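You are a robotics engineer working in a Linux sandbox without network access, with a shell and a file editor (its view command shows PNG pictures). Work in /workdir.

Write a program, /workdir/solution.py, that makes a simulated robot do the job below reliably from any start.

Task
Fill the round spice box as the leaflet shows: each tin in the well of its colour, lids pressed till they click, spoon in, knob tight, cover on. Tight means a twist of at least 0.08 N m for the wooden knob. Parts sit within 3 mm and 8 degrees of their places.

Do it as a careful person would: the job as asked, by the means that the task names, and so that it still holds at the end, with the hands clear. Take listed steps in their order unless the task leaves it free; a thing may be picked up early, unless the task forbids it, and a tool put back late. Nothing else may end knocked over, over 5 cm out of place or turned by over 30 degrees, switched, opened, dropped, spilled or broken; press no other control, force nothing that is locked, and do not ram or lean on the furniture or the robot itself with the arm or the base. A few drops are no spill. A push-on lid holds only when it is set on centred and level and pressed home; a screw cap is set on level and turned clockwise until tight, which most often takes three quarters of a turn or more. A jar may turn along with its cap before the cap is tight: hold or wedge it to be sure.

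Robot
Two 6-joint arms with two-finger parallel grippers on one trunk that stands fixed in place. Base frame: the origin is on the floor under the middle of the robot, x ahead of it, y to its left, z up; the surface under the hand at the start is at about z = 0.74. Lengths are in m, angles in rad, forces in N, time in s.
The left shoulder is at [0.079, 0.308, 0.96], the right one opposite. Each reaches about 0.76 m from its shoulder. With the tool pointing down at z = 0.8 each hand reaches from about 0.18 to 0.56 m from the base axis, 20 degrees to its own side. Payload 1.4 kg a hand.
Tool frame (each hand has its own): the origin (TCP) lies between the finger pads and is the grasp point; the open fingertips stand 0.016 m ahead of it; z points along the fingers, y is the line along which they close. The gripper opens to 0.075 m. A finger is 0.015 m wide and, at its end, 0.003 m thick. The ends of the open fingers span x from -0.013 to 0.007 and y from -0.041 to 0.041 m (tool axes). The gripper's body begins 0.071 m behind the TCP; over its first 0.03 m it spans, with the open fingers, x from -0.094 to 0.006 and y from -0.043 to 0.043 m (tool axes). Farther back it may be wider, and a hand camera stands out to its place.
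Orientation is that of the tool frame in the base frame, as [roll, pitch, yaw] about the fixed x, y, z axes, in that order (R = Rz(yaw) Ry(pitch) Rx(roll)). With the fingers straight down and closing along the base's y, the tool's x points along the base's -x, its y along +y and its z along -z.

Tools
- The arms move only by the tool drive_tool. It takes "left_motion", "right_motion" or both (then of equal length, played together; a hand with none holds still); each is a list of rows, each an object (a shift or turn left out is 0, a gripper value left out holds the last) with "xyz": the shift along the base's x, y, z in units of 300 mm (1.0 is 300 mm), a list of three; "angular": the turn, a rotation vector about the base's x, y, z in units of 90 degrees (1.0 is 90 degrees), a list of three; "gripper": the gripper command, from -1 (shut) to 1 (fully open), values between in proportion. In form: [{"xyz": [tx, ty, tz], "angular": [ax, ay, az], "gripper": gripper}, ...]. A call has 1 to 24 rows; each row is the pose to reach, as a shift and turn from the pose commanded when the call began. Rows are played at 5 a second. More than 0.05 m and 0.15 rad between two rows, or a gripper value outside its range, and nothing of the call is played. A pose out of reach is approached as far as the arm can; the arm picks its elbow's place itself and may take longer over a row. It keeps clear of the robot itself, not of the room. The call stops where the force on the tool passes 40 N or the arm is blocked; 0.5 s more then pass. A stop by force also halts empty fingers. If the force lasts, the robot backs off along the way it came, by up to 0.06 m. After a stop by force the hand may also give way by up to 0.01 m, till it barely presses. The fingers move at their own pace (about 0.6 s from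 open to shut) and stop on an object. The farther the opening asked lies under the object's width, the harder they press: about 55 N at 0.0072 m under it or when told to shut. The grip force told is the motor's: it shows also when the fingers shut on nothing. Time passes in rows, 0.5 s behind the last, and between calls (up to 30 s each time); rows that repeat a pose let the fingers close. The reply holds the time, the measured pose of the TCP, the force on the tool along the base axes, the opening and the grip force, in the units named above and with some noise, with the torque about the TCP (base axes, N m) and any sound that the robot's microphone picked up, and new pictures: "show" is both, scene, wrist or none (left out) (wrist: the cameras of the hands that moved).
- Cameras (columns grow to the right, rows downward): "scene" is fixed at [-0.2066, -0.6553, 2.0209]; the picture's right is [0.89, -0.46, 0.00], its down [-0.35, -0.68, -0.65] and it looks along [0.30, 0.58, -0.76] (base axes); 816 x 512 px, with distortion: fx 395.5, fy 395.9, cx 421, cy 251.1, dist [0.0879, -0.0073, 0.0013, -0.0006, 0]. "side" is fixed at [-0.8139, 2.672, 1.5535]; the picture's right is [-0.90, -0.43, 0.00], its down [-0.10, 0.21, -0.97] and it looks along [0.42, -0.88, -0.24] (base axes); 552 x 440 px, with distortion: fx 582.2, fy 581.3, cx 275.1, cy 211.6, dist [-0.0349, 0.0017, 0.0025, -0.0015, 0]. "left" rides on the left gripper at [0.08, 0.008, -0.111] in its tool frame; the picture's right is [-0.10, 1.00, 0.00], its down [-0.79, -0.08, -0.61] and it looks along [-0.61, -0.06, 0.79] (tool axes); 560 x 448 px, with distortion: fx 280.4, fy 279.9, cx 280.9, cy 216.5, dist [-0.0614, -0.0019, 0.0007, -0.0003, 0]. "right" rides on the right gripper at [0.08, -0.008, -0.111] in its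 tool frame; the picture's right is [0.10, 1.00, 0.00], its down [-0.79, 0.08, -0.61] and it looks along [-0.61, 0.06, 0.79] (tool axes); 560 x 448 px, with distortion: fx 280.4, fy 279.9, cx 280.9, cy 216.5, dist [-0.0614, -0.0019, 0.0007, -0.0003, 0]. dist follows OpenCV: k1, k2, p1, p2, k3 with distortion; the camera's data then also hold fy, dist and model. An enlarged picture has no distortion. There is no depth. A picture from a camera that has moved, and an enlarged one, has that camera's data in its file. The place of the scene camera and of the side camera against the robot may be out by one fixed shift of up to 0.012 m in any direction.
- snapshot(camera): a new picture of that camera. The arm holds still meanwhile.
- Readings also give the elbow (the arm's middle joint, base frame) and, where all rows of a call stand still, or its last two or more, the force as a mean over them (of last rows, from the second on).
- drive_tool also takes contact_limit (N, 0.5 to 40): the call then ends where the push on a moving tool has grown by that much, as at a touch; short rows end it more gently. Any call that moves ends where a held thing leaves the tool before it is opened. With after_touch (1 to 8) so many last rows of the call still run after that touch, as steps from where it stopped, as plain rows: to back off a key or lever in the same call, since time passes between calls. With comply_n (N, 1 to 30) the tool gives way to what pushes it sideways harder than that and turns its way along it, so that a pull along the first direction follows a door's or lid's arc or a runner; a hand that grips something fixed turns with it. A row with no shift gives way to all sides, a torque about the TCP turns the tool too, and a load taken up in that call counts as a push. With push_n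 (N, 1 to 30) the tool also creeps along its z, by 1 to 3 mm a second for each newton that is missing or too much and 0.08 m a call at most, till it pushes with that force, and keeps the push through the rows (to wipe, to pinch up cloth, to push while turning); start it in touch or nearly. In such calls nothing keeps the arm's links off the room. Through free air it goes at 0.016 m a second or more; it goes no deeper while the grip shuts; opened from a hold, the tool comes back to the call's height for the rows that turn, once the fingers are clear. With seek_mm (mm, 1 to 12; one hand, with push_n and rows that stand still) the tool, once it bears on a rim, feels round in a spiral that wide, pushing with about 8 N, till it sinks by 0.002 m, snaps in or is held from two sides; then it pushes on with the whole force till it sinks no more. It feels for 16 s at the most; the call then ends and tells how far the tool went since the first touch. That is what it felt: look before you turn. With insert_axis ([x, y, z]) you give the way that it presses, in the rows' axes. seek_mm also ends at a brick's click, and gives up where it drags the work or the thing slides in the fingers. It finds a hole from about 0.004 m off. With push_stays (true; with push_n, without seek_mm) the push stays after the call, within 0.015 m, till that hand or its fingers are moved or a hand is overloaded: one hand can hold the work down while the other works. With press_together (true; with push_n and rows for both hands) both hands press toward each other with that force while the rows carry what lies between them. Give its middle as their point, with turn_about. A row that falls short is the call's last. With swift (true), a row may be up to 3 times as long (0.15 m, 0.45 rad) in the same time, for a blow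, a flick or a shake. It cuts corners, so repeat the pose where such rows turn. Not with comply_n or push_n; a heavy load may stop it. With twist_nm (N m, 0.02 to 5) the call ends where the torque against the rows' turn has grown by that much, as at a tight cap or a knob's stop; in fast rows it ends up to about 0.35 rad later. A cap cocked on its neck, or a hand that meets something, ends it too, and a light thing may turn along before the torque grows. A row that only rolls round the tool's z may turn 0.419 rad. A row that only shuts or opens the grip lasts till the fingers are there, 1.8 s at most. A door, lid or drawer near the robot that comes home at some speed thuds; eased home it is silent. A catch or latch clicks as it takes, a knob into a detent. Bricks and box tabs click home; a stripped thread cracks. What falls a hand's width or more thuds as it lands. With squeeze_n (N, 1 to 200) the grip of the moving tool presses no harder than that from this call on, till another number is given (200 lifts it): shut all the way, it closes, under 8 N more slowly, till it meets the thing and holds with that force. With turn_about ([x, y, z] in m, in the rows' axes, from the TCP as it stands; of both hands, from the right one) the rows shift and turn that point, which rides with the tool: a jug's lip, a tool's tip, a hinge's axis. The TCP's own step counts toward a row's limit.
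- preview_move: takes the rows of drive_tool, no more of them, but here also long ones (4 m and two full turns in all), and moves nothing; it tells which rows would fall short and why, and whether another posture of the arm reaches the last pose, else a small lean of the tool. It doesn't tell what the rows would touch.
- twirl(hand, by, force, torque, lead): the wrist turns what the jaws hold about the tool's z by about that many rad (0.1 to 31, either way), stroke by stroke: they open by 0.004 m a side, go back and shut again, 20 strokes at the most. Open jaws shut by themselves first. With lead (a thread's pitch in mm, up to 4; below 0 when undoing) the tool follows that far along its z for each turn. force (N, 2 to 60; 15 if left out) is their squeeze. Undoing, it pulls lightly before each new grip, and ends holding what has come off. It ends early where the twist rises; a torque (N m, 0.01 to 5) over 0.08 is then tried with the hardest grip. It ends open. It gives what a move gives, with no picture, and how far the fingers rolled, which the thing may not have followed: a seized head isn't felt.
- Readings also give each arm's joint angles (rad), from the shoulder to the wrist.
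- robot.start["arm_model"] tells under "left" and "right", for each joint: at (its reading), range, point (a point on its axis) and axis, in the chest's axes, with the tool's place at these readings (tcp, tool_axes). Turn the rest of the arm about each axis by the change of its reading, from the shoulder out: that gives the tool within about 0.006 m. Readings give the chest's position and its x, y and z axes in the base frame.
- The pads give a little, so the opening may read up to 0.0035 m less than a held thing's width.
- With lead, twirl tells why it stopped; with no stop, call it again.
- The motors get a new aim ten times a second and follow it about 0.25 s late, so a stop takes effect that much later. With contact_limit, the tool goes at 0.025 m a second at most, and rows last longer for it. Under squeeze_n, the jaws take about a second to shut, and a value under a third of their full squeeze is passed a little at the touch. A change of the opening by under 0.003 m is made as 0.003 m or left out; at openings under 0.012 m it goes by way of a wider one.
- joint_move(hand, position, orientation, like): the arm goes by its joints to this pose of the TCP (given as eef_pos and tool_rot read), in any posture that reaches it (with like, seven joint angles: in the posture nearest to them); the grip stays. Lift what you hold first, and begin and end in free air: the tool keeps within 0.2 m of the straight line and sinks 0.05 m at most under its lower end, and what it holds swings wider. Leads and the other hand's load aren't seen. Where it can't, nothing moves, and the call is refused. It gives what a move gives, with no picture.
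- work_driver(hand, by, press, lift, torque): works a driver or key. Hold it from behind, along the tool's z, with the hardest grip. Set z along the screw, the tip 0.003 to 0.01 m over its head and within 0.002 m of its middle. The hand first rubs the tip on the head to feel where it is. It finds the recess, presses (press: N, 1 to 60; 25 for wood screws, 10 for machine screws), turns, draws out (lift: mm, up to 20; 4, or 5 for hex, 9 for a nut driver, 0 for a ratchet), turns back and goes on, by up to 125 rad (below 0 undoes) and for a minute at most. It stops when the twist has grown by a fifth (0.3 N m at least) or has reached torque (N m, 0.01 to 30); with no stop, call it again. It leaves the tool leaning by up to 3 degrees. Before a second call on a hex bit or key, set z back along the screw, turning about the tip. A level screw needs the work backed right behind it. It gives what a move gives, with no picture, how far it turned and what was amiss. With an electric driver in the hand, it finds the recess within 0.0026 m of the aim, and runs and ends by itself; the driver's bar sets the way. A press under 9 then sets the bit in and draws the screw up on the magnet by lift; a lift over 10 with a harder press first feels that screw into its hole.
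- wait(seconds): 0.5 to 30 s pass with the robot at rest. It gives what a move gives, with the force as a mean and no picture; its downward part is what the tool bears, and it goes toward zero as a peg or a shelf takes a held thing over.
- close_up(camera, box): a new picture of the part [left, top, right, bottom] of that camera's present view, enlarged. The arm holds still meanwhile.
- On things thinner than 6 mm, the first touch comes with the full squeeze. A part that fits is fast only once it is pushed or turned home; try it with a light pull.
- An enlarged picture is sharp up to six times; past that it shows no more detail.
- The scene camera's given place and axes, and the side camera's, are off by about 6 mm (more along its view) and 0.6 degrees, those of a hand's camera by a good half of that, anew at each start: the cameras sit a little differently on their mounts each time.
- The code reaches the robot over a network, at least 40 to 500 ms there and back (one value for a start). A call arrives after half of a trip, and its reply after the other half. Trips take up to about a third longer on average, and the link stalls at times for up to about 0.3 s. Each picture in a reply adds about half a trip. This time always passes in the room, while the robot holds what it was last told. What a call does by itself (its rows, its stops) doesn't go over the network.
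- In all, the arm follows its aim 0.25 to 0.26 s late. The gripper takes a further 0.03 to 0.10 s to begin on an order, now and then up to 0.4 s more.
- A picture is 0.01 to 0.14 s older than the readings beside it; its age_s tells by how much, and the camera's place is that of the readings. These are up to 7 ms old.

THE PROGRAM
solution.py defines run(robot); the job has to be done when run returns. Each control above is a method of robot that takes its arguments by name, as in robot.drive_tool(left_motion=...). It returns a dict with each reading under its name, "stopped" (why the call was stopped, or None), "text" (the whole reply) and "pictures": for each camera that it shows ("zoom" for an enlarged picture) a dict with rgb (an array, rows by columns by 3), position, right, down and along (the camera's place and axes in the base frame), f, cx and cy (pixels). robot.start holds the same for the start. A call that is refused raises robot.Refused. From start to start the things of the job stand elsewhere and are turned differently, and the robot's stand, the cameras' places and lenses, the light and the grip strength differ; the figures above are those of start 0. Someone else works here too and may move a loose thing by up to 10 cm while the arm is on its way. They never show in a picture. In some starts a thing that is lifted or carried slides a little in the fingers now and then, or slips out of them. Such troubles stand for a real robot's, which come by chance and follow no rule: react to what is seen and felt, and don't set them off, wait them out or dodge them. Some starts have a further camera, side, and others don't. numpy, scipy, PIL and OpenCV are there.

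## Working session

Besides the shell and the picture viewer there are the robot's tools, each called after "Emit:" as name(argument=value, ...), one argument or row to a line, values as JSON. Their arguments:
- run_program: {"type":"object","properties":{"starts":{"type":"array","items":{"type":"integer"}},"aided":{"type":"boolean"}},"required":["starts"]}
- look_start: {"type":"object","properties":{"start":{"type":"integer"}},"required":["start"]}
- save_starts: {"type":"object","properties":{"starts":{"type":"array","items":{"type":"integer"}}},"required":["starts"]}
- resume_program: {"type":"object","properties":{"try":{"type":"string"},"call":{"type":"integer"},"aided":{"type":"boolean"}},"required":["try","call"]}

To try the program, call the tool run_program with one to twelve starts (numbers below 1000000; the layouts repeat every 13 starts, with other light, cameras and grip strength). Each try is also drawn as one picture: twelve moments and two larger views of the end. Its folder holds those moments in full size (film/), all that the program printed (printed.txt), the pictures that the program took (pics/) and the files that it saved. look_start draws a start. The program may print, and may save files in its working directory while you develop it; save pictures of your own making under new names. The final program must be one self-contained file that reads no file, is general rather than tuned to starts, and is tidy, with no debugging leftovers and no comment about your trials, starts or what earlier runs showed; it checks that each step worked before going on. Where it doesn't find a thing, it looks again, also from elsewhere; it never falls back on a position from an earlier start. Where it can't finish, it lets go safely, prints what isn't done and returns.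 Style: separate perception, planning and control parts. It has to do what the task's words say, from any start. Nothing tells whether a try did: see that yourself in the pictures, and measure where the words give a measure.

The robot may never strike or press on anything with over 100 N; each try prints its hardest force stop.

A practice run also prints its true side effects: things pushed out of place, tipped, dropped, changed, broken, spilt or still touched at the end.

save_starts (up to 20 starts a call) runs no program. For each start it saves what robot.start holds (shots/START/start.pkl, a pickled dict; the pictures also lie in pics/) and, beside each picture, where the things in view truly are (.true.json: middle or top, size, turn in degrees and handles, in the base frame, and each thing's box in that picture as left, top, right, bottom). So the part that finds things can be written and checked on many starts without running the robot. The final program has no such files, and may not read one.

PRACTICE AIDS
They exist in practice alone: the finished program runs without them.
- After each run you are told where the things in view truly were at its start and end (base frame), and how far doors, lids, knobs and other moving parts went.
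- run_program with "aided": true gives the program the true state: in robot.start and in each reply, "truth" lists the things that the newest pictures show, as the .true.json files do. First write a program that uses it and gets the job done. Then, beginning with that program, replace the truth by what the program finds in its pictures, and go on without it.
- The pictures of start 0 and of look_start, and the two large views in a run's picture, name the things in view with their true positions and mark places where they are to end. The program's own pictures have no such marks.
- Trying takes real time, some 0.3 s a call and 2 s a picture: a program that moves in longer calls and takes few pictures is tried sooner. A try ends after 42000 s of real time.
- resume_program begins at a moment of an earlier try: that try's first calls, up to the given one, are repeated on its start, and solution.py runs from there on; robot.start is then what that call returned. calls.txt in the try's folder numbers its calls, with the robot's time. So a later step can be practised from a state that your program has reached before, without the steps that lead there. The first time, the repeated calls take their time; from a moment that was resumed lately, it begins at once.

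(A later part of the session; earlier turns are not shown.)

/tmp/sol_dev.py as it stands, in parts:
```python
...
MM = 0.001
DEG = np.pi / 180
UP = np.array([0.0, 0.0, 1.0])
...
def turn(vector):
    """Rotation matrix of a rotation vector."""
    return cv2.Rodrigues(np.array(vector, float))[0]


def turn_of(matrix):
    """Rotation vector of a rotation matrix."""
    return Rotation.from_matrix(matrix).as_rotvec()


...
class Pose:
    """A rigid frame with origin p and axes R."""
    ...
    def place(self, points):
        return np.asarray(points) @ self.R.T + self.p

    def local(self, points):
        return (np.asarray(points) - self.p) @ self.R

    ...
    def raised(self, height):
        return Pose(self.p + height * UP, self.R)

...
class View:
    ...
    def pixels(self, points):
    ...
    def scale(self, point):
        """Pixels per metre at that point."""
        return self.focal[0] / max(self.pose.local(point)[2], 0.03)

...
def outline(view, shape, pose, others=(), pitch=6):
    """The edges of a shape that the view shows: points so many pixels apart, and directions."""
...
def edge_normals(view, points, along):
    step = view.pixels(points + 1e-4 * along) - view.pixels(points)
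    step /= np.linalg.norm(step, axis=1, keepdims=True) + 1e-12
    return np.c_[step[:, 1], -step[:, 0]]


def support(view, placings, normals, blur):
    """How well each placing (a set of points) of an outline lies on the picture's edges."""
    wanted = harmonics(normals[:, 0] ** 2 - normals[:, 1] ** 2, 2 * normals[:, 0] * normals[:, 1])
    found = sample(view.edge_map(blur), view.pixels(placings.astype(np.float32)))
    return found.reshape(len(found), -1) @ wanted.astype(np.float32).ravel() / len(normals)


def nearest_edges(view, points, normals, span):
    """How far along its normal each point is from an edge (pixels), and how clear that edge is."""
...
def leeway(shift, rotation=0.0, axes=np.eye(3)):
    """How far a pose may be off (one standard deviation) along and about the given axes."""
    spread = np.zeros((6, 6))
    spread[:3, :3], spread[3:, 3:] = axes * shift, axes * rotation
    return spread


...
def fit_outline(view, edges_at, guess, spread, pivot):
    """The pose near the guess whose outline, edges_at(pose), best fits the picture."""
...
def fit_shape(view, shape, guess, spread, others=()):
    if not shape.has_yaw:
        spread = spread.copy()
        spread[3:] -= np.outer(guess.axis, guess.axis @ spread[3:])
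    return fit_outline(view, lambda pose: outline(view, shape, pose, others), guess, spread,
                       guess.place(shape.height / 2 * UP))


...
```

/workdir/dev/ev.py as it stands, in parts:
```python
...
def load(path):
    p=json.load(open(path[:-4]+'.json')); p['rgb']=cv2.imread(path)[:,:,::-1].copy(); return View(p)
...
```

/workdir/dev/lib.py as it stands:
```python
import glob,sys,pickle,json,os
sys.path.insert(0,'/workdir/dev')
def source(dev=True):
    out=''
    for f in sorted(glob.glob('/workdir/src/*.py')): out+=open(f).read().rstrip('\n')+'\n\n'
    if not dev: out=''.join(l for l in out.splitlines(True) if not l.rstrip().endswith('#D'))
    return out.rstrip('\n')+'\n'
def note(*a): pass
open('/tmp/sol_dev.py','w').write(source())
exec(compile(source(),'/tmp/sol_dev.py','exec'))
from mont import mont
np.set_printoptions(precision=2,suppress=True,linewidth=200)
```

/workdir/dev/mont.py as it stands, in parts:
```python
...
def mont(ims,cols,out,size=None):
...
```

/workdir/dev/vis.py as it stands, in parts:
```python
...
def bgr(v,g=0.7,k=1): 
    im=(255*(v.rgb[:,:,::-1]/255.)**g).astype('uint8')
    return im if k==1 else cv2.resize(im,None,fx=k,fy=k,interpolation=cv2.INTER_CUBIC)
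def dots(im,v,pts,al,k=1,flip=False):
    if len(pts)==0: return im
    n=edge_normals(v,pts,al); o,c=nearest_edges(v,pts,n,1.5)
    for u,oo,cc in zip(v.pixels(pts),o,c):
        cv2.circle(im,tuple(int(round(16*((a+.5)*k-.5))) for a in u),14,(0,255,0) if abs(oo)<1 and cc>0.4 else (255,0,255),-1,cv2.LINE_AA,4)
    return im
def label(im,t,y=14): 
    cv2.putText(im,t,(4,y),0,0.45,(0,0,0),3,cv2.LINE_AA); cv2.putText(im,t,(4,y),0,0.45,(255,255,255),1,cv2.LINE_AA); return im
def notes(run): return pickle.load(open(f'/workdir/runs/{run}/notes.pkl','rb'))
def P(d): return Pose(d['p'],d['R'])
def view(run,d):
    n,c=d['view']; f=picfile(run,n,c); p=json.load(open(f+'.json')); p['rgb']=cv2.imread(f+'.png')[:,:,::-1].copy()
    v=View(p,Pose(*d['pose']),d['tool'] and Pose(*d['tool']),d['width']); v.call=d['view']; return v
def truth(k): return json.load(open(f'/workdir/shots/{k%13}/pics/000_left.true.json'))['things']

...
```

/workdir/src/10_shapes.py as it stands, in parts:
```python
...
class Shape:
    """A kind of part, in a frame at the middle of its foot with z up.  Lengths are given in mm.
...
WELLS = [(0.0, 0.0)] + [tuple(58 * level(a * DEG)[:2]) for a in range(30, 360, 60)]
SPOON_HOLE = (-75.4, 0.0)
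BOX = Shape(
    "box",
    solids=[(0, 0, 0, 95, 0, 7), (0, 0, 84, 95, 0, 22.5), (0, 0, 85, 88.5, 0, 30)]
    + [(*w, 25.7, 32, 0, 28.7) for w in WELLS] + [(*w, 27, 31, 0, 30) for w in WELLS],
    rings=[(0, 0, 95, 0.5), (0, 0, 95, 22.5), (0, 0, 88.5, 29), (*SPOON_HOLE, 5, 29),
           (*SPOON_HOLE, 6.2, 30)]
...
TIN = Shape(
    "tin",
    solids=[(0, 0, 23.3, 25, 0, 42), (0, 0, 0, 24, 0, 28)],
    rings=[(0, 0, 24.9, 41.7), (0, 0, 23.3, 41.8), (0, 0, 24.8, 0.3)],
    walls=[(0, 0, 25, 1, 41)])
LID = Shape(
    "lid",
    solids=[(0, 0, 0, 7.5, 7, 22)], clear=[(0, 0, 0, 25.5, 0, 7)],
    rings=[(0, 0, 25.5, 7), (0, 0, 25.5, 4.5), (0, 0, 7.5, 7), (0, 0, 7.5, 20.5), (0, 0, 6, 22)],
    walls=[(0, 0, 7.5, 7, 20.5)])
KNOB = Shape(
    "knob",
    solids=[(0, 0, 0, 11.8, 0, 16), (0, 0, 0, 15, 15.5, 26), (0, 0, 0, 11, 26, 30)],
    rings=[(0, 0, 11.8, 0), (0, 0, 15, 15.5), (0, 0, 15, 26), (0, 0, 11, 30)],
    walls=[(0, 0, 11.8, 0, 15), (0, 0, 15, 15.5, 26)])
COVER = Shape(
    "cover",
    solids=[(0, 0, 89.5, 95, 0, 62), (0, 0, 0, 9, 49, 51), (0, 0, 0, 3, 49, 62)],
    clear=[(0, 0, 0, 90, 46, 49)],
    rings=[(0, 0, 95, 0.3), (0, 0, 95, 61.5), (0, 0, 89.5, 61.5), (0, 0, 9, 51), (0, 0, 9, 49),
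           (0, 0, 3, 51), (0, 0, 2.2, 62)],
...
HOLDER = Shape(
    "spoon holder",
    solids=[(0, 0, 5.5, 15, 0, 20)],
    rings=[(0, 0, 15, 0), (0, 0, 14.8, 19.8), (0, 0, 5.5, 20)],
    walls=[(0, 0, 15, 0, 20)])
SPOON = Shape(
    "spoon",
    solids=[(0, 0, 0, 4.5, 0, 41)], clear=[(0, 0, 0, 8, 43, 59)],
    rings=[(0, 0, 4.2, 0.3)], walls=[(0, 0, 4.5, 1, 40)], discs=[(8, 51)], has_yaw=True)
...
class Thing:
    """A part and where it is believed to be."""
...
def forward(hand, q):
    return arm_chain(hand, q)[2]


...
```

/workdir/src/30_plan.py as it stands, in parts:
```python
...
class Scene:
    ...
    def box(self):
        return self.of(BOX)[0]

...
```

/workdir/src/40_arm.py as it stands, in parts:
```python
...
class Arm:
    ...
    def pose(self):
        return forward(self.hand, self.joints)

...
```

```bash
cd /workdir && cat > /tmp/t6.py <<'E'
import sys,time; sys.path.insert(0,'/workdir/dev')
from vis import *
SH={s.name:s for s in (COVER,TIN,HOLDER,KNOB,LID)}
R=[]
for run in ('012_start2','012_start8','012_start12'):
    N=notes(run); k=int(run.split('start')[1]); T=truth(k)
    C=[n for n in N if n[1]=='calibrate']; E=C[-1][5]; box=P(C[-1][6])
    print(run,[ (h,turn_of(E[h][1]['R'])/DEG) for h in E])
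    for n in C:
        h,q,seen=n[4]; f=forward(h,q+E[h][0])@P(E[h][1])@P(seen)
        if k==12: print('  ',h[0],'m %.2f n %d'%(n[3]['match'],n[3]['count']),(q/DEG).round(),(f.p-box.p)/MM,turn_of(f.R@box.R.T)/DEG)
    for n in N:
        if n[1]!='zoom': continue
        v=view(run,n[2]); p=P(n[6]); fits={}
        for name,sh in SH.items():
            if (name=='cover')!=(n[4]=='cover'): continue
            ray=p.p+SH[n[4]].height/2*UP-v.pose.p; g=Pose(v.pose.p+ray*(p.p[2]+sh.height/2-v.pose.p[2])/ray[2]-sh.height/2*UP)
            fits[name]=fit_shape(v,sh,g,leeway((5*MM,5*MM,4*MM),(6 if sh is LID else 0.7)*DEG))
        R.append((run,n,fits))
pickle.dump([(r,n,{k:dict(p=f.pose.p,R=f.pose.R,match=f.match,count=f.count) for k,f in fits.items()}) for r,n,fits in R],open('/tmp/cand.pkl','wb'))
print(len(R))
E
python /tmp/t6.py; cat > /tmp/t7.py <<'E'
import sys,time; sys.path.insert(0,'/workdir/dev')
from vis import *
SH={s.name:s for s in (COVER,TIN,HOLDER,KNOB,LID)}
R=pickle.load(open('/tmp/cand.pkl','rb')); out=[]
for run,n,fits in R:
    if run!=sys.argv[1]: continue
    v=view(run,n[2]); best=max(fits,key=lambda k:fits[k]['match']); im=cv2.resize(bgr(v,0.8),(160,128),interpolation=cv2.INTER_AREA)
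    label(im,'%s %d'%(n[4][:6],100*n[5])); label(im,' '.join('%s%d'%(k[0],100*f['match']) for k,f in fits.items()),122); out.append(im)
mont(out,10,'v/a.png')
E
python /tmp/t7.py 012_start8
```

```text
012_start2 [('left', array([-0.1 , -0.05, -0.07])), ('right', array([-0.24,  0.34, -0.15]))]
012_start8 [('left', array([-0.28,  0.08,  0.21])), ('right', array([ 0.25,  0.01, -0.19]))]
012_start12 [('left', array([-0.06, -0.04, -0.17])), ('right', array([-0.27, -0.28,  0.19]))]
   l m 0.71 n 416 [-45.  27.  70.  75.  -0.  -0.] [-0.86 -1.91 -2.82] [-0.31 -0.04 -0.11]
   l m 0.78 n 1287 [-52.  43.  68.  47.  -2.   0.] [ 0.51 -0.22  0.54] [-0.21  0.16  0.13]
   l m 0.67 n 1268 [-52.  19. 117.   2.  -2.   6.] [1.23 1.04 1.36] [ 0.03 -0.15  0.63]
   l m 0.67 n 1250 [-40.  -8. 128.  26.  26.  46.] [2.17 0.38 0.31] [ 0.15 -0.07  0.51]
   l m 0.71 n 1228 [-21.  30.  80.  75.  38. 110.] [-4.05 -0.88 -0.75] [-0.24  0.31  0.36]
   l m 0.67 n 1305 [-64.  -8. 128.  27. -30. -33.] [-0.4   0.03 -0.01] [0.23 0.45 0.1 ]
   l m 0.67 n 1298 [-83.  31.  79.  76. -41. -97.] [-0.51 -0.69  1.51] [ 0.25  0.76 -0.37]
   r m 0.74 n 331 [ 40.  -2. 107.  75.  -1.  -1.] [ 1.16  0.76 -3.17] [ 0.22 -0.34 -0.58]
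   r m 0.83 n 1286 [29. 30. 88. 52. -0.  1.] [0.55 0.19 0.36] [ 0.2  -0.07  0.14]
   r m 0.67 n 1256 [ 29.  -6. 146.   0.  -1.   1.] [ 1.32  0.3  -0.31] [-0.3  -0.04 -0.17]
   r m 0.72 n 1268 [  6. -36. 146.  47. -33. -50.] [ 0.92 -0.81  0.11] [-0.3  -0.05 -0.52]
   r m 0.71 n 1313 [  -2.   31.   88.   71.  -40. -103.] [-3.03  0.27  0.2 ] [ 0.02  0.2  -0.42]
   r m 0.69 n 1304 [ 51. -36. 146.  48.  32.  50.] [-1.85  2.19 -0.49] [-0.19  0.46  0.04]
   r m 0.69 n 1325 [ 60.  31.  87.  72.  39. 104.] [ 0.38 -0.48  2.54] [-0.18  0.58  0.22]
339
```

View /workdir/v/a.png

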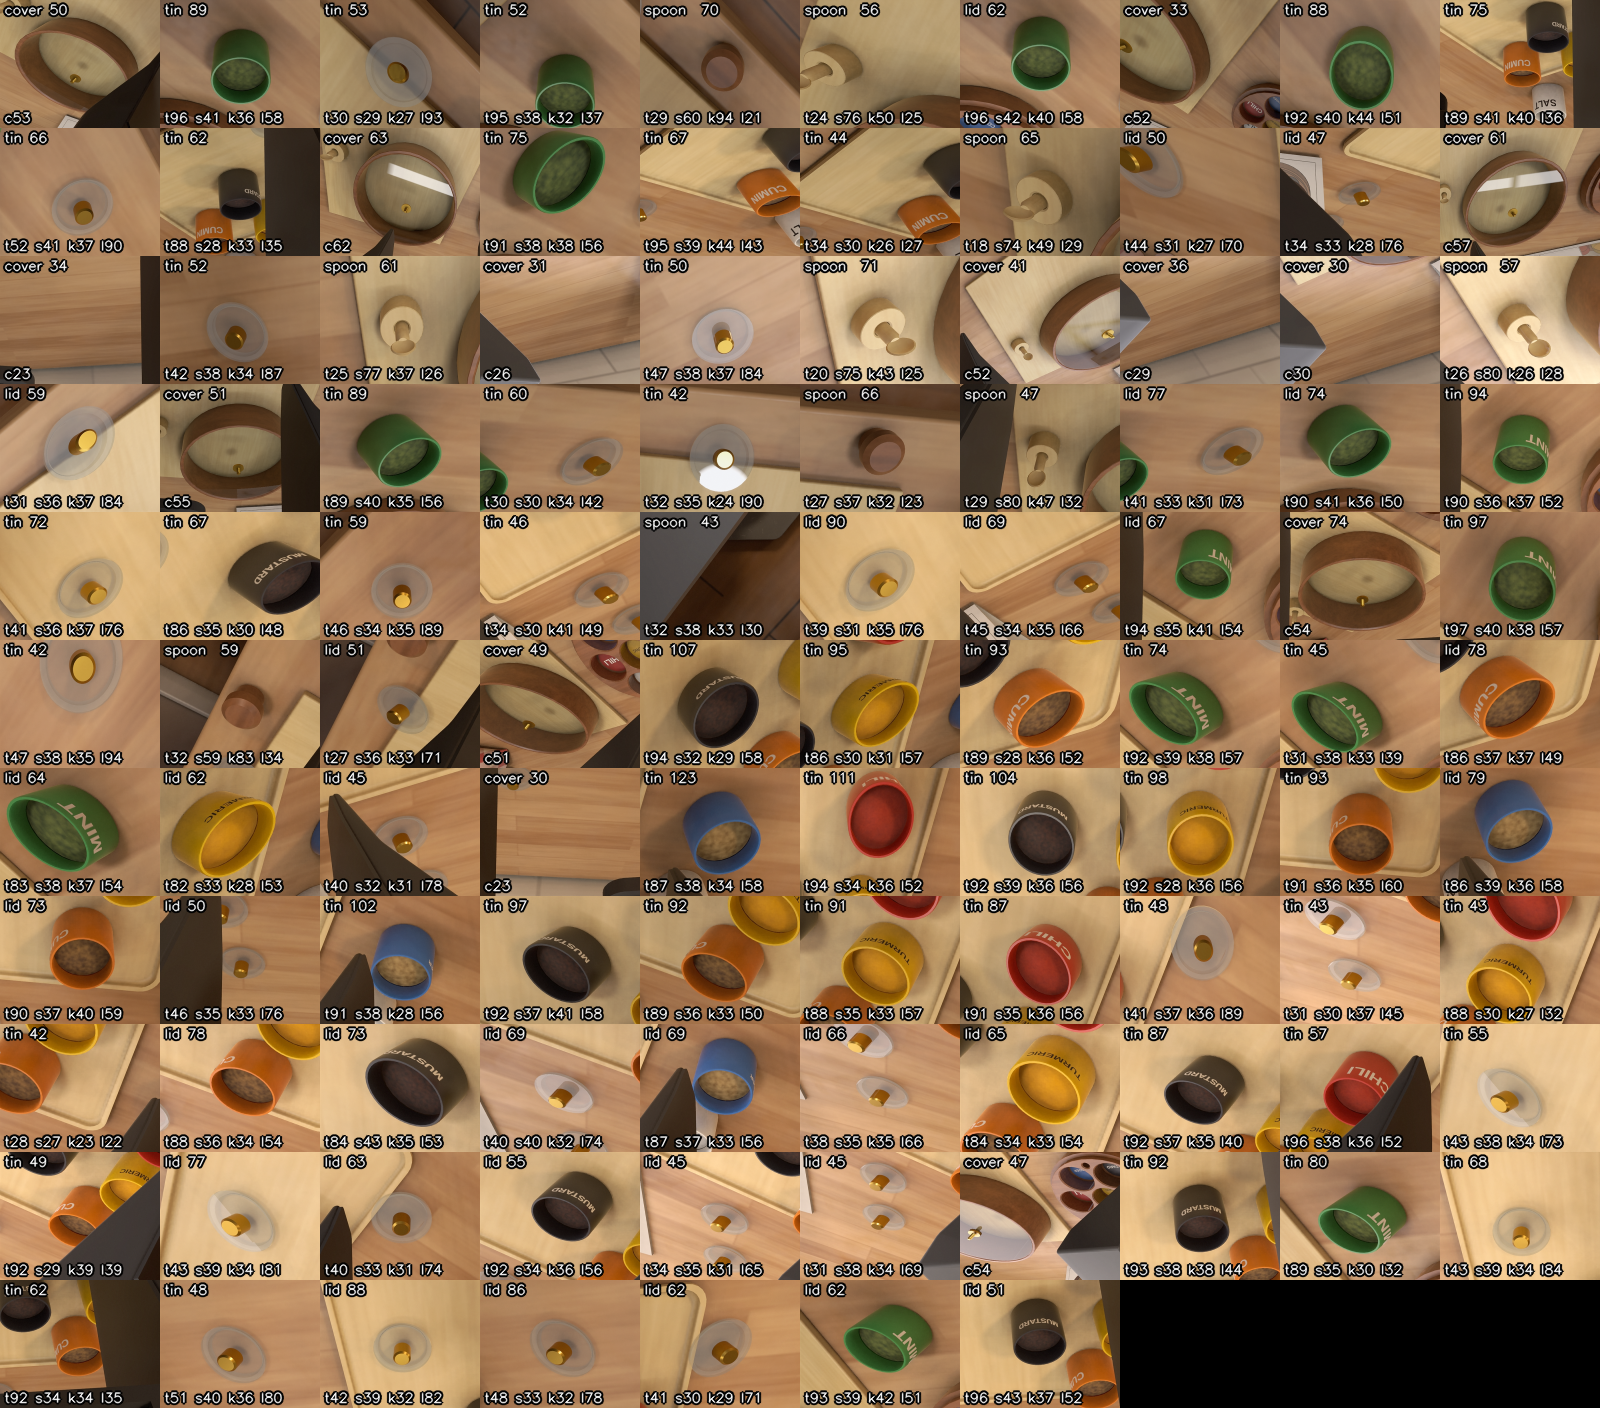

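```bash
cd /workdir && cat > dev/refine.py <<'E'
from vis import *
import copy
def refine(shape,obs,fixed,rounds=4,spans=(4,3,2,1.5),groups=None):
    """obs: list of [view,pose,others]; ring r,z and wall r are fitted; fixed: names held, like 'r0','z1','w0'; groups: ring index -> shared index"""
    sh=copy.deepcopy(shape); nr,nw,nd=len(sh.rings),len(sh.walls),len(sh.discs); groups=groups or {}
    names=[f'{c}{i}' for i in range(nr) for c in 'rz']+[f'w{i}' for i in range(nw)]+[f'{c}{i}' for i in range(nd) for c in 'dh']
    for span in spans:
        H=np.diag([1e6 if n in fixed else 0.5 for n in names]); g=np.zeros(len(names)); stat=np.zeros((nr+nw+nd,3))
        for o in obs:
            v,pose,others=o; pose=o[1]=fit_shape(v,sh,pose,leeway(0.8*MM,0.6*DEG),others).pose
            A=[];B=[];y=[];w=[]
            for i in range(nr+nw+nd):
                one=copy.copy(sh); one.rings=sh.rings[i:i+1]; one.walls=sh.walls[i-nr:i-nr+1] if nr<=i<nr+nw else sh.walls[:0]; one.discs=sh.discs[i-nr-nw:i-nr-nw+1] if i>=nr+nw else sh.discs[:0]
                try: pts,al=outline(v,one,pose,others,4)
                except ValueError: continue
                if len(pts)==0: continue
                n=edge_normals(v,pts,al); off,cl=nearest_edges(v,pts,n,span); rate=lambda d:((v.pixels(pts+d*1e-5)-v.pixels(pts))*n).sum(1)*100
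                loc=pose.local(pts); b=np.zeros((len(pts),len(names))); j=groups.get(i,i)
                if i<nr+nw:
                    c=(sh.rings[i] if i<nr else sh.walls[i-nr])[:2]; rad=np.c_[loc[:,:2]-c,0*off]
                else: rad=loc-(0,0,sh.discs[i-nr-nw,1])
                rad=rad/np.linalg.norm(rad,axis=1,keepdims=True)@pose.R.T
                if i<nr: b[:,2*j]=rate(rad); b[:,2*j+1]=rate(pose.axis)
                elif i<nr+nw: b[:,2*nr+i-nr]=rate(rad)
                else: k=2*nr+nw+2*(i-nr-nw); b[:,k]=rate(rad); b[:,k+1]=rate(pose.axis)
                A.append(np.c_[np.array([rate(e) for e in np.eye(3)]).T,np.array([rate(np.cross(e,pts-pose.p)*50) for e in np.eye(3)]).T]); B.append(b); y.append(off); w.append(cl/(1+(off/(0.6*span))**2)**2)
                stat[j]+=len(off),(cl*(abs(off)<1)).sum(),cl.sum()
            A,B,y,w=np.vstack(A),np.vstack(B),np.concatenate(y),np.concatenate(w)
            Hp=np.linalg.inv(A.T@(A*w[:,None])+1e-2*np.eye(6)); C=B.T@(A*w[:,None])
            H+=B.T@(B*w[:,None])-C@Hp@C.T; g+=B.T@(w*y)-C@Hp@A.T@(w*y)
        d=1.3*np.linalg.solve(H,g)*MM
        for i in range(nr): j=groups.get(i,i); sh.rings[i,2:]+=d[2*j:2*j+2]
        sh.walls[:,2]+=d[2*nr:2*nr+nw]; sh.discs+=d[2*nr+nw:].reshape(-1,2)
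    print(sh.name,len(obs),'views')
    for i in range(nr+nw+nd):
        if stat[i,0]: print('  ',i,*((shape.rings[i,2:]/MM,'->',sh.rings[i,2:]/MM) if i<nr else ('wall',shape.walls[i-nr,2]/MM,'-> %.2f'%(sh.walls[i-nr,2]/MM)) if i<nr+nw else ('disc',sh.discs[i-nr-nw]/MM)),'n %d hit %.2f clear %.2f'%(stat[i,0],stat[i,1]/stat[i,0],stat[i,2]/stat[i,0]))
    return sh
def cands(name,least,top=30):
    R=[r for r in pickle.load(open('/tmp/cand.pkl','rb')) if name in r[2] and r[2][name]['match']>least and max(r[2],key=lambda k:r[2][k]['match'])==name]
    O=[[view(run,n[2]),P(f[name]),()] for run,n,f in R]; O.sort(key=lambda o:-o[0].scale(o[1].p)); return O[:top]
def show(sh,O,k=1.0,cols=3,out='v/a.png',crop=True):
    ims=[]
    for v,p,oth in O:
        u=v.pixels(p.place(sh.skin)); lo=np.maximum(u.min(0)-15,0).astype(int); hi=np.minimum(u.max(0)+15,v.size).astype(int); kk=min(4,500/max(hi-lo))
        im=dots(bgr(v,0.75,kk),v,*outline(v,sh,p,oth,14/kk),kk); ims.append(im[int(lo[1]*kk):int(hi[1]*kk),int(lo[0]*kk):int(hi[0]*kk)])
    return ims
E
cat > /tmp/t8.py <<'E'
import sys; sys.path.insert(0,'/workdir/dev')
from refine import *
ims=[]
print([(t['name'],t['size']) for t in truth(0)[7:11]])
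for sh,least,fixed in ((TIN,.8,('w0','z0')),(LID,.7,('r0','z0')),(KNOB,.7,('w1','z0')),(HOLDER,.7,('w0','z0')),(COVER,.48,('w0','z0'))):
    O=cands(sh.name,least); s=refine(sh,O,fixed); ims+=show(s,O[:1] if sh is TIN else O[:6:3])
mont(ims,3,'v/a.png')
E
python /tmp/t8.py
```

```text
[('coriander tin', [0.05, 0.05, 0.042]), ('spice spoon', [0.016, 0.009, 0.059]), ('glazed box cover', [0.19, 0.19, 0.062]), ('clear lid', [0.051, 0.051, 0.022])]
tin 30 views
   0 [24.9 41.7] -> [24.57 41.7 ] n 4882 hit 0.90 clear 0.95
   1 [23.3 41.8] -> [23.17 41.77] n 4600 hit 0.95 clear 0.99
   2 [24.8  0.3] -> [24.94  0.64] n 2530 hit 0.88 clear 0.95
   3 wall 25.0 -> 25.00 n 2524 hit 0.88 clear 0.97
lid 30 views
   0 [25.5  7. ] -> [25.5  7. ] n 4975 hit 0.89 clear 0.93
   1 [25.5  4.5] -> [25.5   3.97] n 4974 hit 0.84 clear 0.87
   2 [7.5 7. ] -> [7.49 7.1 ] n 885 hit 0.95 clear 0.99
   3 [ 7.5 20.5] -> [ 7.47 19.45] n 973 hit 0.93 clear 0.96
   5 wall 7.5 -> 7.45 n 853 hit 0.96 clear 0.99
knob 5 views
   0 [11.8  0. ] -> [11.52  0.  ] n 164 hit 0.81 clear 0.91
   1 [15.  15.5] -> [15.04 15.67] n 283 hit 0.83 clear 0.91
   2 [15. 26.] -> [15.04 25.72] n 522 hit 0.94 clear 0.96
   3 [11. 30.] -> [11.05 29.86] n 383 hit 0.90 clear 0.92
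   4 wall 11.8 -> 11.72 n 18 hit 0.57 clear 0.77
   5 wall 15.0 -> 15.00 n 112 hit 0.88 clear 0.96
spoon holder 7 views
   0 [15.  0.] -> [15.05  0.  ] n 380 hit 0.83 clear 0.90
   1 [14.8 19.8] -> [14.7 19.9] n 673 hit 0.76 clear 0.92
   2 [ 5.5 20. ] -> [ 5.24 19.61] n 238 hit 0.77 clear 0.81
   3 wall 15.0 -> 15.00 n 286 hit 0.89 clear 0.96
cover 21 views
   0 [95.   0.3] -> [94.77  0.3 ] n 1994 hit 0.26 clear 0.41
   1 [95.  61.5] -> [94.96 62.77] n 4286 hit 0.90 clear 0.95
   2 [89.5 61.5] -> [89.68 60.99] n 2675 hit 0.84 clear 0.90
   3 [ 9. 51.] -> [ 8.92 51.69] n 479 hit 0.21 clear 0.32
   4 [ 9. 49.] -> [ 8.91 49.67] n 322 hit 0.13 clear 0.22
   5 [ 3. 51.] -> [ 2.72 51.73] n 145 hit 0.23 clear 0.37
   6 [ 2.2 62. ] -> [ 2.11 62.87] n 252 hit 0.46 clear 0.67
   7 wall 95.0 -> 95.00 n 800 hit 0.82 clear 0.89
   8 wall 3.0 -> 2.94 n 166 hit 0.46 clear 0.57
```

View /workdir/v/a.png

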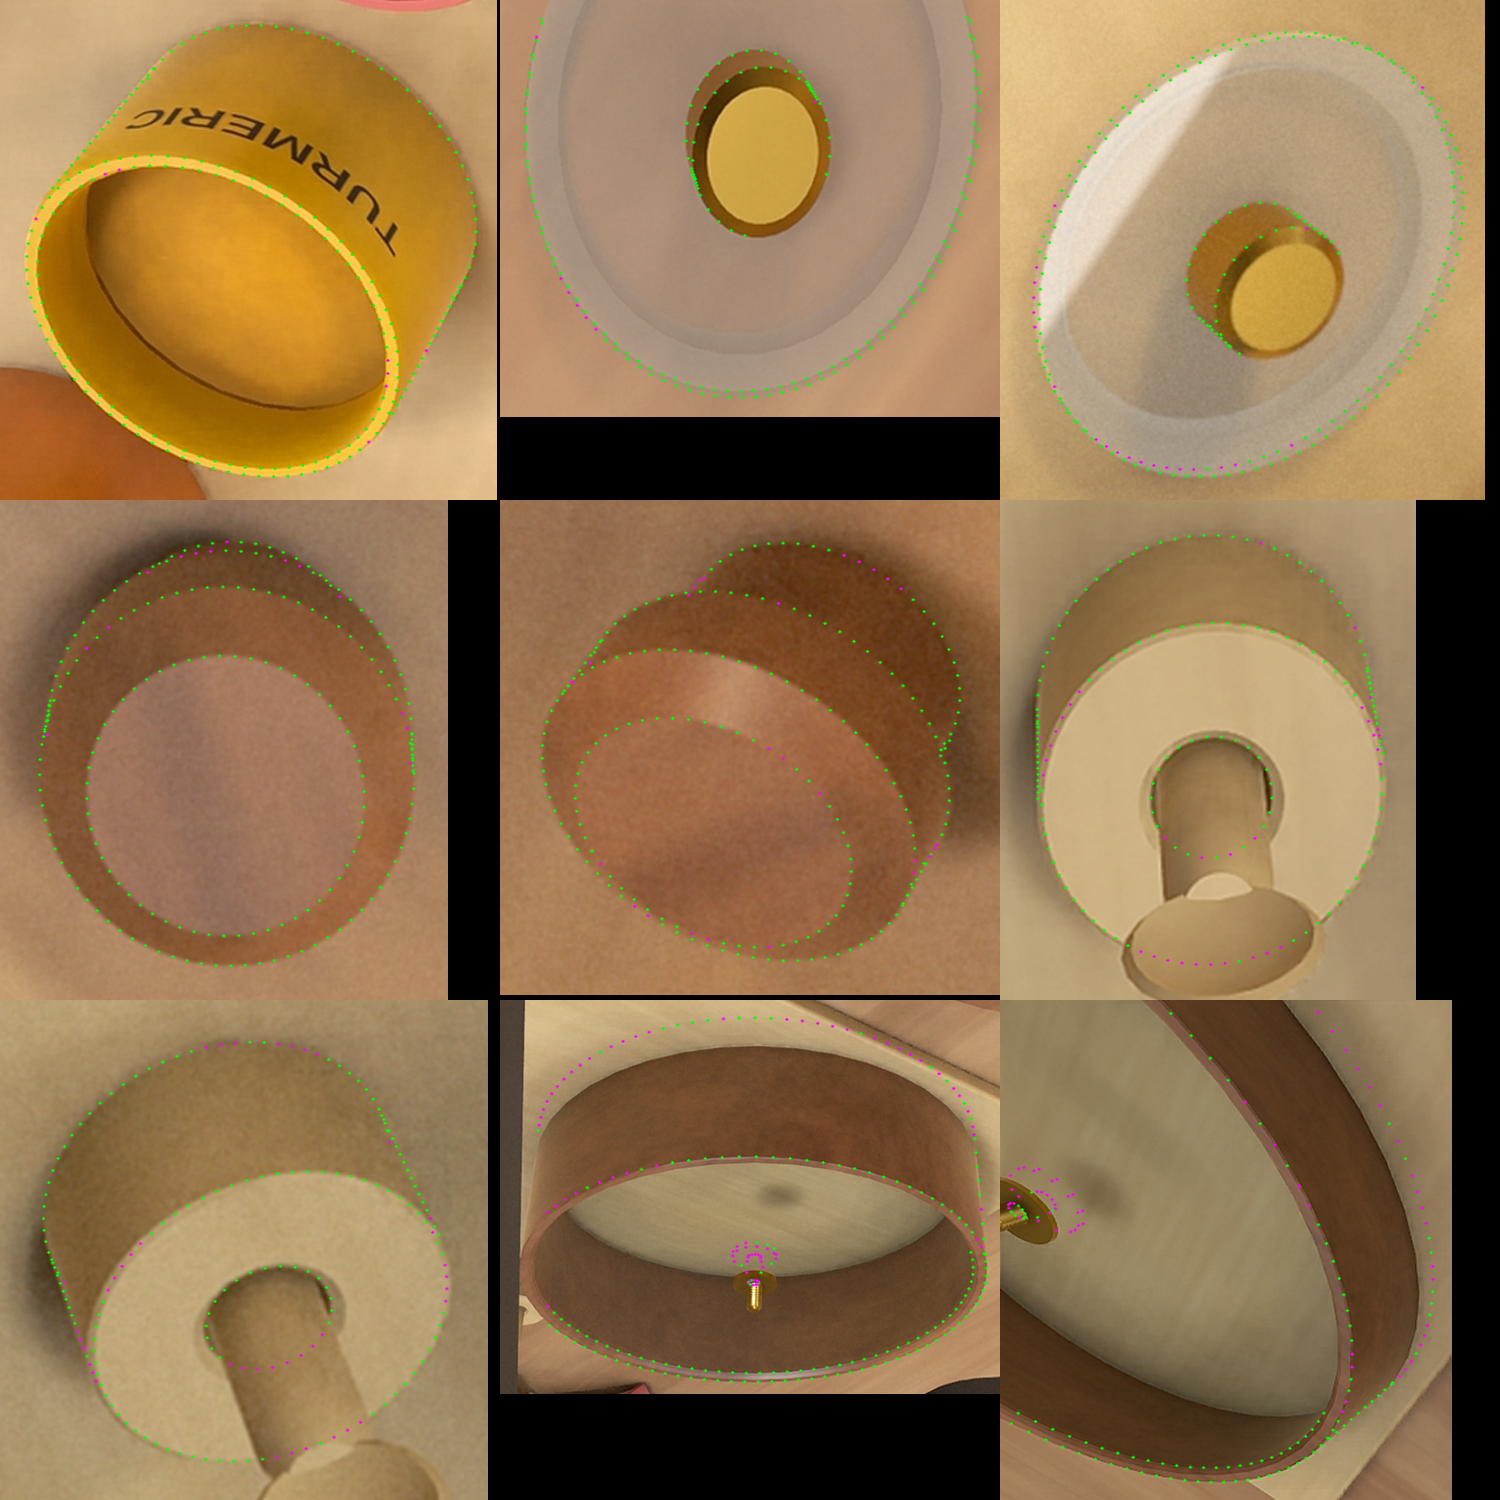

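```bash
cd /workdir && cat > /tmp/t8.py <<'E'
import sys; sys.path.insert(0,'/workdir/dev')
from refine import *
ims=[]
L2=Shape("lid",solids=[(0,0,0,7.5,8,20.5),(0,0,0,6,8,21.5)],clear=[(0,0,0,25.5,0,8)],rings=[(0,0,25.5,8),(0,0,25.5,5),(0,0,7.5,8),(0,0,7.5,20.5),(0,0,6,22),(0,0,20.5,0),(0,0,20.5,5),(0,0,23,5),(0,0,23,1)],walls=[(0,0,7.5,8,20.5)])
O=cands('lid',.7,40)
for o in O: o[1]=o[1].raised(-MM)
s=refine(L2,O,('r0','z0')); ims+=show(s,O[:6:3])
C2=Shape("cover",solids=[(0,0,89.5,95,0,49),(0,0,0,9,49,50),(0,0,0,2.7,49,61)],clear=[(0,0,0,90,46,49)],rings=[(0,0,95,0.3),(0,0,95,49.7),(0,0,89.5,50),(0,0,89.5,0),(0,0,9,51),(0,0,3,51),(0,0,2.2,62)],walls=[(0,0,95,0,49),(0,0,3,51,61)])
O=cands('cover',.48)
for o in O: o[1]=fit_shape(o[0],C2,o[1].raised(12*MM),leeway(4*MM,DEG)).pose
print(np.array([o[1].p[2] for o in O])/MM)
s=refine(C2,O,('w0','z0')); ims+=show(s,O[:6:3])
O=[]
for run in ('012_start2','012_start8','012_start12'):
    O+=[[view(run,n[2]),P(n[3]),()] for n in notes(run) if n[1]=='calibrate' and n[3]['count']>1000][::2]
s=refine(BOX,O,('w0','z0'),spans=(2,1.5,1.5),groups={i:5+(i-5)%3 for i in range(5,26)}); ims+=show(s,O[:1])
O=cands('spoon holder',.7); O2=[]
for v,p,_ in O:
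    h=Thing(HOLDER,p); f=max((fit_shape(v,SPOON,Pose(p.p,turn(y*DEG*UP)),leeway((1*MM,1*MM,2*MM),np.array((2,2,8))*DEG),[h]) for y in (90,)),key=lambda f:f.match); print('%.2f'%f.match,(f.pose.p-p.p)/MM,'%.1f %.1f'%(f.pose.lean/DEG,f.pose.yaw/DEG)); O2.append([v,f.pose,[h]])
ims+=show(SPOON,O2[:4])
mont(ims,3,'v/a.png')
E
python /tmp/t8.py
```

```text
lid 40 views
   0 [25.5  8. ] -> [25.5  8. ] n 6592 hit 0.90 clear 0.93
   1 [25.5  5. ] -> [25.5   4.97] n 6590 hit 0.85 clear 0.88
   2 [7.5 8. ] -> [7.49 8.08] n 1159 hit 0.95 clear 0.99
   3 [ 7.5 20.5] -> [ 7.47 20.45] n 1987 hit 0.95 clear 0.97
   4 [ 6. 22.] -> [ 6.02 22.04] n 1597 hit 0.94 clear 0.96
   5 [20.5  0. ] -> [20.48  0.05] n 5113 hit 0.70 clear 0.78
   6 [20.5  5. ] -> [20.51  5.01] n 5307 hit 0.20 clear 0.33
   7 [23.  5.] -> [22.96  5.02] n 5949 hit 0.25 clear 0.38
   8 [23.  1.] -> [23.02  0.94] n 5920 hit 0.26 clear 0.43
   9 wall 7.5 -> 7.45 n 1022 hit 0.96 clear 0.99
[747.72 744.64 751.51 746.13 742.71 741.76 745.93 753.45 744.9  745.05 741.6  748.36 750.06 744.54 743.39 746.34 744.49 746.48 745.01 745.81 743.85]
cover 21 views
   0 [95.   0.3] -> [95.01  0.3 ] n 2070 hit 0.92 clear 0.95
   1 [95.  49.7] -> [94.9  49.42] n 4387 hit 0.90 clear 0.97
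   4 [ 9. 51.] -> [ 8.94 50.67] n 487 hit 0.76 clear 0.85
   5 [ 3. 51.] -> [ 2.95 51.26] n 174 hit 0.65 clear 0.77
   6 [ 2.2 62. ] -> [ 1.93 61.6 ] n 240 hit 0.69 clear 0.83
   7 wall 95.0 -> 95.00 n 644 hit 0.84 clear 0.93
   8 wall 3.0 -> 2.90 n 166 hit 0.74 clear 0.80
box 18 views
   0 [95.   0.5] -> [94.58  0.5 ] n 1852 hit 0.65 clear 0.85
   1 [95.  22.5] -> [94.81 22.23] n 3445 hit 0.93 clear 0.94
   2 [88.5 29. ] -> [88.43 29.99] n 5364 hit 0.90 clear 0.94
   3 [ 5. 29.] -> [ 5.03 28.79] n 300 hit 0.96 clear 1.00
   4 [ 6.2 30. ] -> [ 6.63 30.32] n 399 hit 0.87 clear 0.91
   5 [25.7 28.7] -> [25.44 28.8 ] n 10906 hit 0.89 clear 0.97
   6 [27. 30.] -> [26.99 30.34] n 11554 hit 0.86 clear 0.90
   26 wall 95.0 -> 95.00 n 414 hit 0.56 clear 0.73
0.72 [ 0.41  0.63 -2.25] 2.4 94.3
0.66 [-0.12  0.7  -1.09] 1.2 94.4
0.66 [-0.39  0.15 -1.02] 0.9 84.5
0.64 [-0.3   0.52 -1.22] 0.4 96.0
0.73 [-0.22  0.78 -2.5 ] 1.0 107.4
0.61 [-0.5  -0.61 -0.9 ] 2.0 103.0
0.69 [-0.5   0.64 -1.11] 0.8 99.4
```

View /workdir/v/a.png

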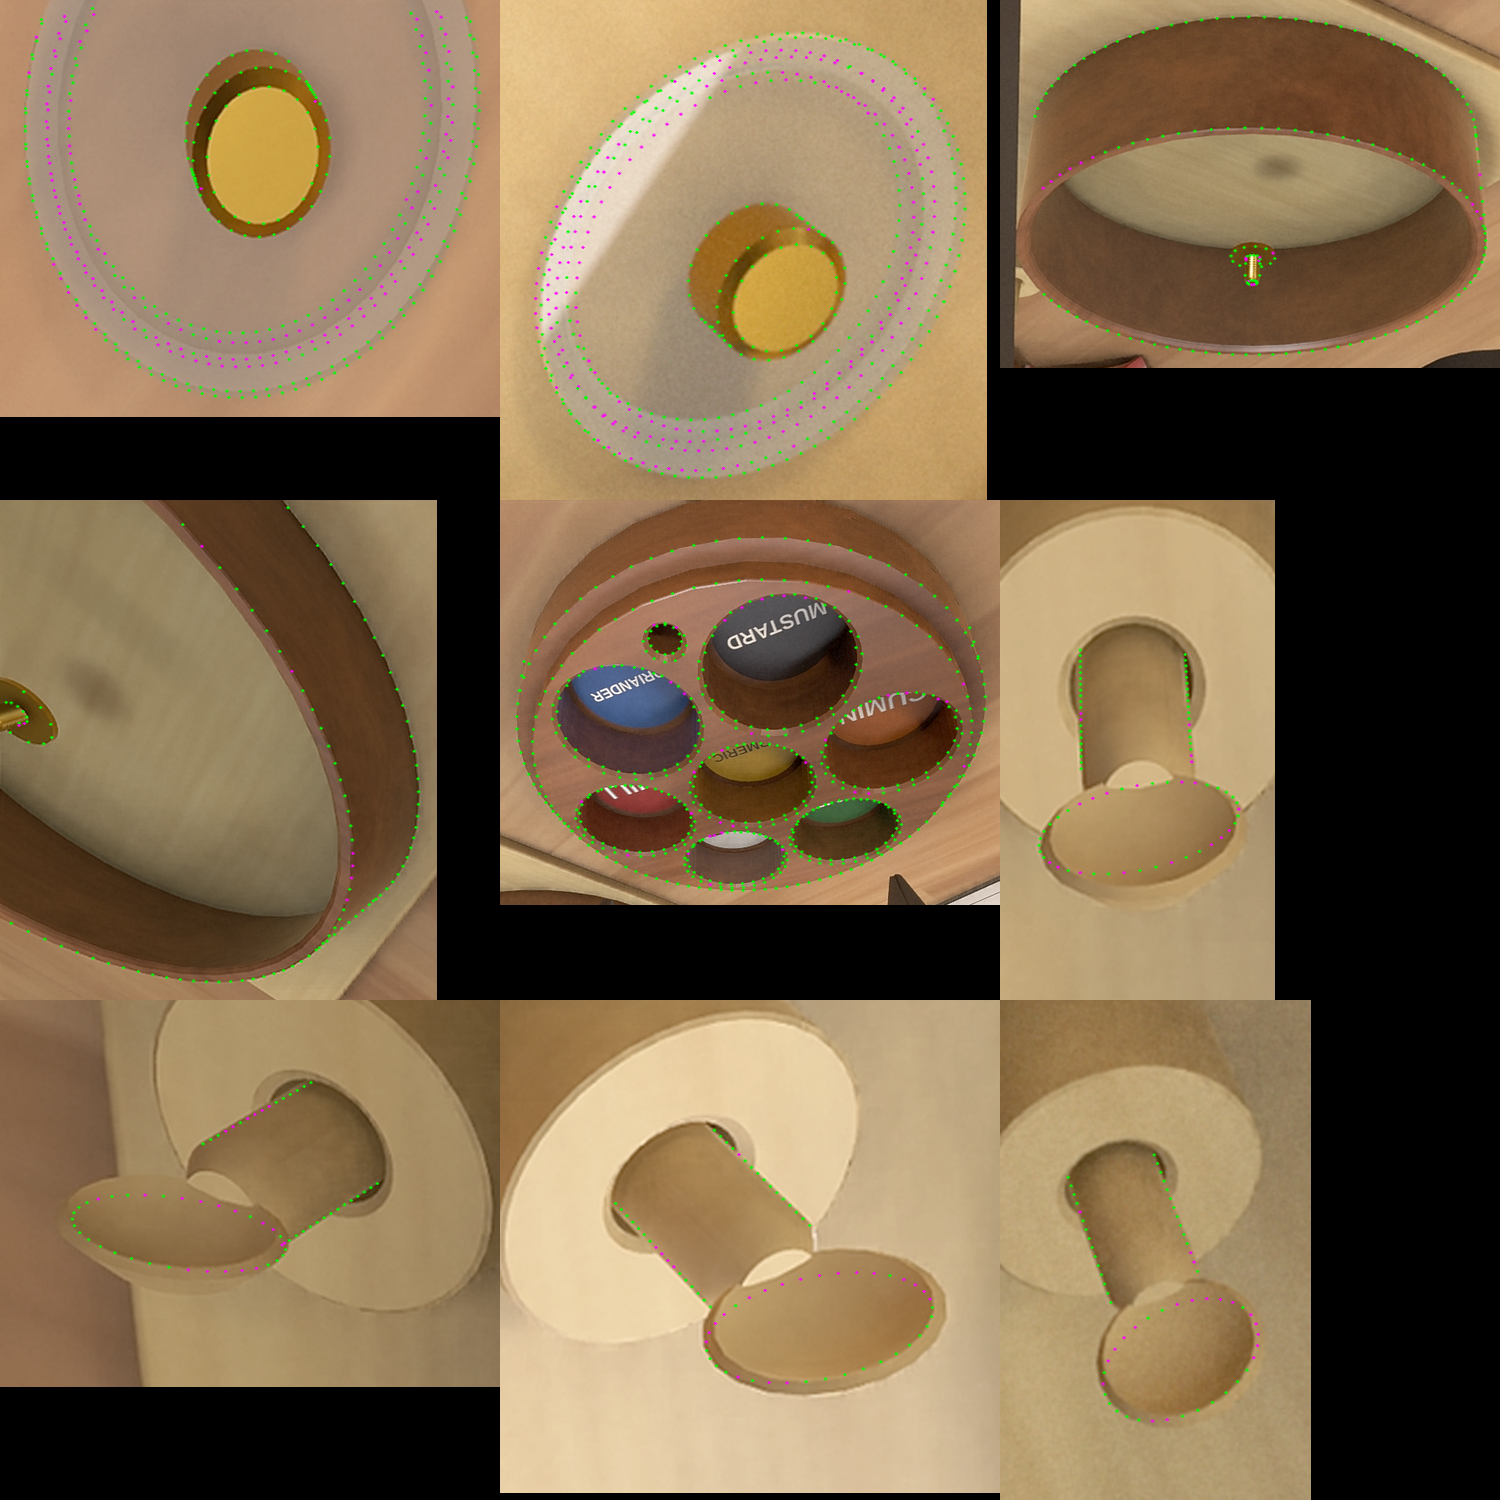

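```bash
cd /workdir && cat > /tmp/t8.py <<'E'
import sys; sys.path.insert(0,'/workdir/dev')
from refine import *
C2=Shape("cover",solids=[(0,0,91.5,94.5,0,48.5),(0,0,0,8.5,49,49.5),(0,0,0,2.7,49,61)],clear=[(0,0,0,90,46,49)],rings=[(0,0,95,0.3),(0,0,95,49.4),(0,0,90,50),(0,0,90,0),(0,0,9,51),(0,0,3,51),(0,0,2,61.7)],walls=[(0,0,95,0,49),(0,0,3,51,61)])
O=cands('cover',.48)
for o in O: o[1]=fit_shape(o[0],C2,o[1].raised(12*MM),leeway(4*MM,DEG)).pose
s=refine(C2,O,('w0','z0'),spans=(5,4,3,2,1.5))
B2=Shape("box",solids=[(0, 0, 0, 94, 0, 4), (0, 0, 84, 94.5, 0, 22), (0, 0, 85, 88.2, 0, 29.5)]+[(*w, 25.6, 32, 0, 28.5) for w in WELLS] + [(*w, 27, 31, 0, 30) for w in WELLS],
    rings=[(0, 0, 94.7, 0.3), (0, 0, 94.9, 22), (0, 0, 88.4, 29.7), (*SPOON_HOLE, 5, 28.5),(*SPOON_HOLE, 6.5, 30),(0,0,88.5,22)]+[(*w, r, z) for w in WELLS for r, z in ((25.5, 28.5), (27, 30), (23, 6.3),(25.5,6))],walls=[(0, 0, 95, 0, 22)], has_yaw=True)
O=[]
for run in ('012_start2','012_start8','012_start12'):
    O+=[[view(run,n[2]),P(n[3]),()] for n in notes(run) if n[1]=='calibrate' and n[3]['count']>1000]
s=refine(B2,O,('w0','z7'),spans=(3,2,1.5,1.5),groups={i:6+(i-6)%4 for i in range(6,34)})
d=[]
for v,p,_ in O:
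    pts,al=outline(v,Shape('h',B2.solids/MM,[(*SPOON_HOLE,5,28.5),(*SPOON_HOLE,6.5,30)]),p,(),2)
    if len(pts)>20: d.append(p.local(fit_outline(v,lambda q:(q.place(p.local(pts)),al),p,leeway((MM,MM,0)),p.p).pose.p)/MM)
print('hole shift',np.median(d,0))
O=cands('spoon holder',.7)
a=np.linspace(0,2*np.pi,40,endpoint=False); res=[]
for off,z,r in product(np.arange(0,4.1,.5),np.arange(49,54,.5),(7.3,7.6,8,8.3)):
    tot=0
    for v,p,_ in O:
        best=0
        for yaw in (86,90,94):
            q=Pose(p.p,turn(yaw*DEG*UP)); pts=q.place(np.c_[r*np.cos(a),off+0*a,z+r*np.sin(a)]*MM); al=np.c_[-np.sin(a),0*a,np.cos(a)]@q.R.T
            best=max(best,support(v,pts[None],edge_normals(v,pts,al),2)[0])
        tot+=best
    res.append((round(float(tot)/len(O),2),off,z,r))
print(np.array(sorted(res)[::-1][:5])); res=[]
a=np.linspace(.3,np.pi-.3,14)
for z in np.arange(40,47,.5): res.append((sum(support(v,(pts:=p.p+np.c_[-4.5*np.sin(a),4.5*np.cos(a),z+0*a]*MM)[None],edge_normals(v,pts,np.c_[np.cos(a),np.sin(a),0*a]),2)[0] for v,p,_ in O)/len(O),z))
print(np.array(sorted(res)[::-1][:3]))
E
python /tmp/t8.py
```

```text
cover 21 views
   0 [95.   0.3] -> [95.14  0.3 ] n 2148 hit 0.86 clear 0.93
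   1 [95.  49.4] -> [94.73 49.09] n 4389 hit 0.91 clear 0.96
   2 [90. 50.] -> [91.23 49.6 ] n 4280 hit 0.79 clear 0.90
   3 [90.  0.] -> [89.81  0.76] n 2412 hit 0.87 clear 0.91
   4 [ 9. 51.] -> [ 8.92 50.36] n 487 hit 0.74 clear 0.84
   5 [ 3. 51.] -> [ 3.06 51.03] n 183 hit 0.64 clear 0.78
   6 [ 2.  61.7] -> [ 1.82 61.27] n 240 hit 0.73 clear 0.85
   7 wall 95.0 -> 95.00 n 644 hit 0.77 clear 0.92
   8 wall 3.0 -> 2.96 n 168 hit 0.69 clear 0.79
box 36 views
   0 [94.7  0.3] -> [94.38 -0.05] n 4326 hit 0.66 clear 0.85
   1 [94.9 22. ] -> [94.8 21.9] n 7052 hit 0.90 clear 0.93
   2 [88.4 29.7] -> [88.44 29.65] n 9816 hit 0.91 clear 0.94
   3 [ 5.  28.5] -> [ 5.01 28.45] n 601 hit 0.93 clear 0.99
   4 [ 6.5 30. ] -> [ 6.61 29.98] n 804 hit 0.87 clear 0.91
   5 [88.5 22. ] -> [88.56 21.94] n 3515 hit 0.88 clear 0.92
   6 [25.5 28.5] -> [25.43 28.45] n 20581 hit 0.93 clear 0.98
   7 [27. 30.] -> [26.99 30.  ] n 23244 hit 0.86 clear 0.89
   8 [23.   6.3] -> [22.97  6.27] n 5995 hit 0.92 clear 0.94
   34 wall 95.0 -> 95.00 n 832 hit 0.57 clear 0.74
hole shift [-0.08 -0.   -0.  ]
[[ 0.61  1.5  50.    8.3 ]
 [ 0.61  1.5  49.5   8.3 ]
 [ 0.6   2.   50.5   8.3 ]
 [ 0.6   1.   49.    8.3 ]
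 [ 0.59  2.   50.    8.3 ]]
[[ 0.29 42.5 ]
 [ 0.26 42.  ]
 [ 0.25 43.  ]]
```

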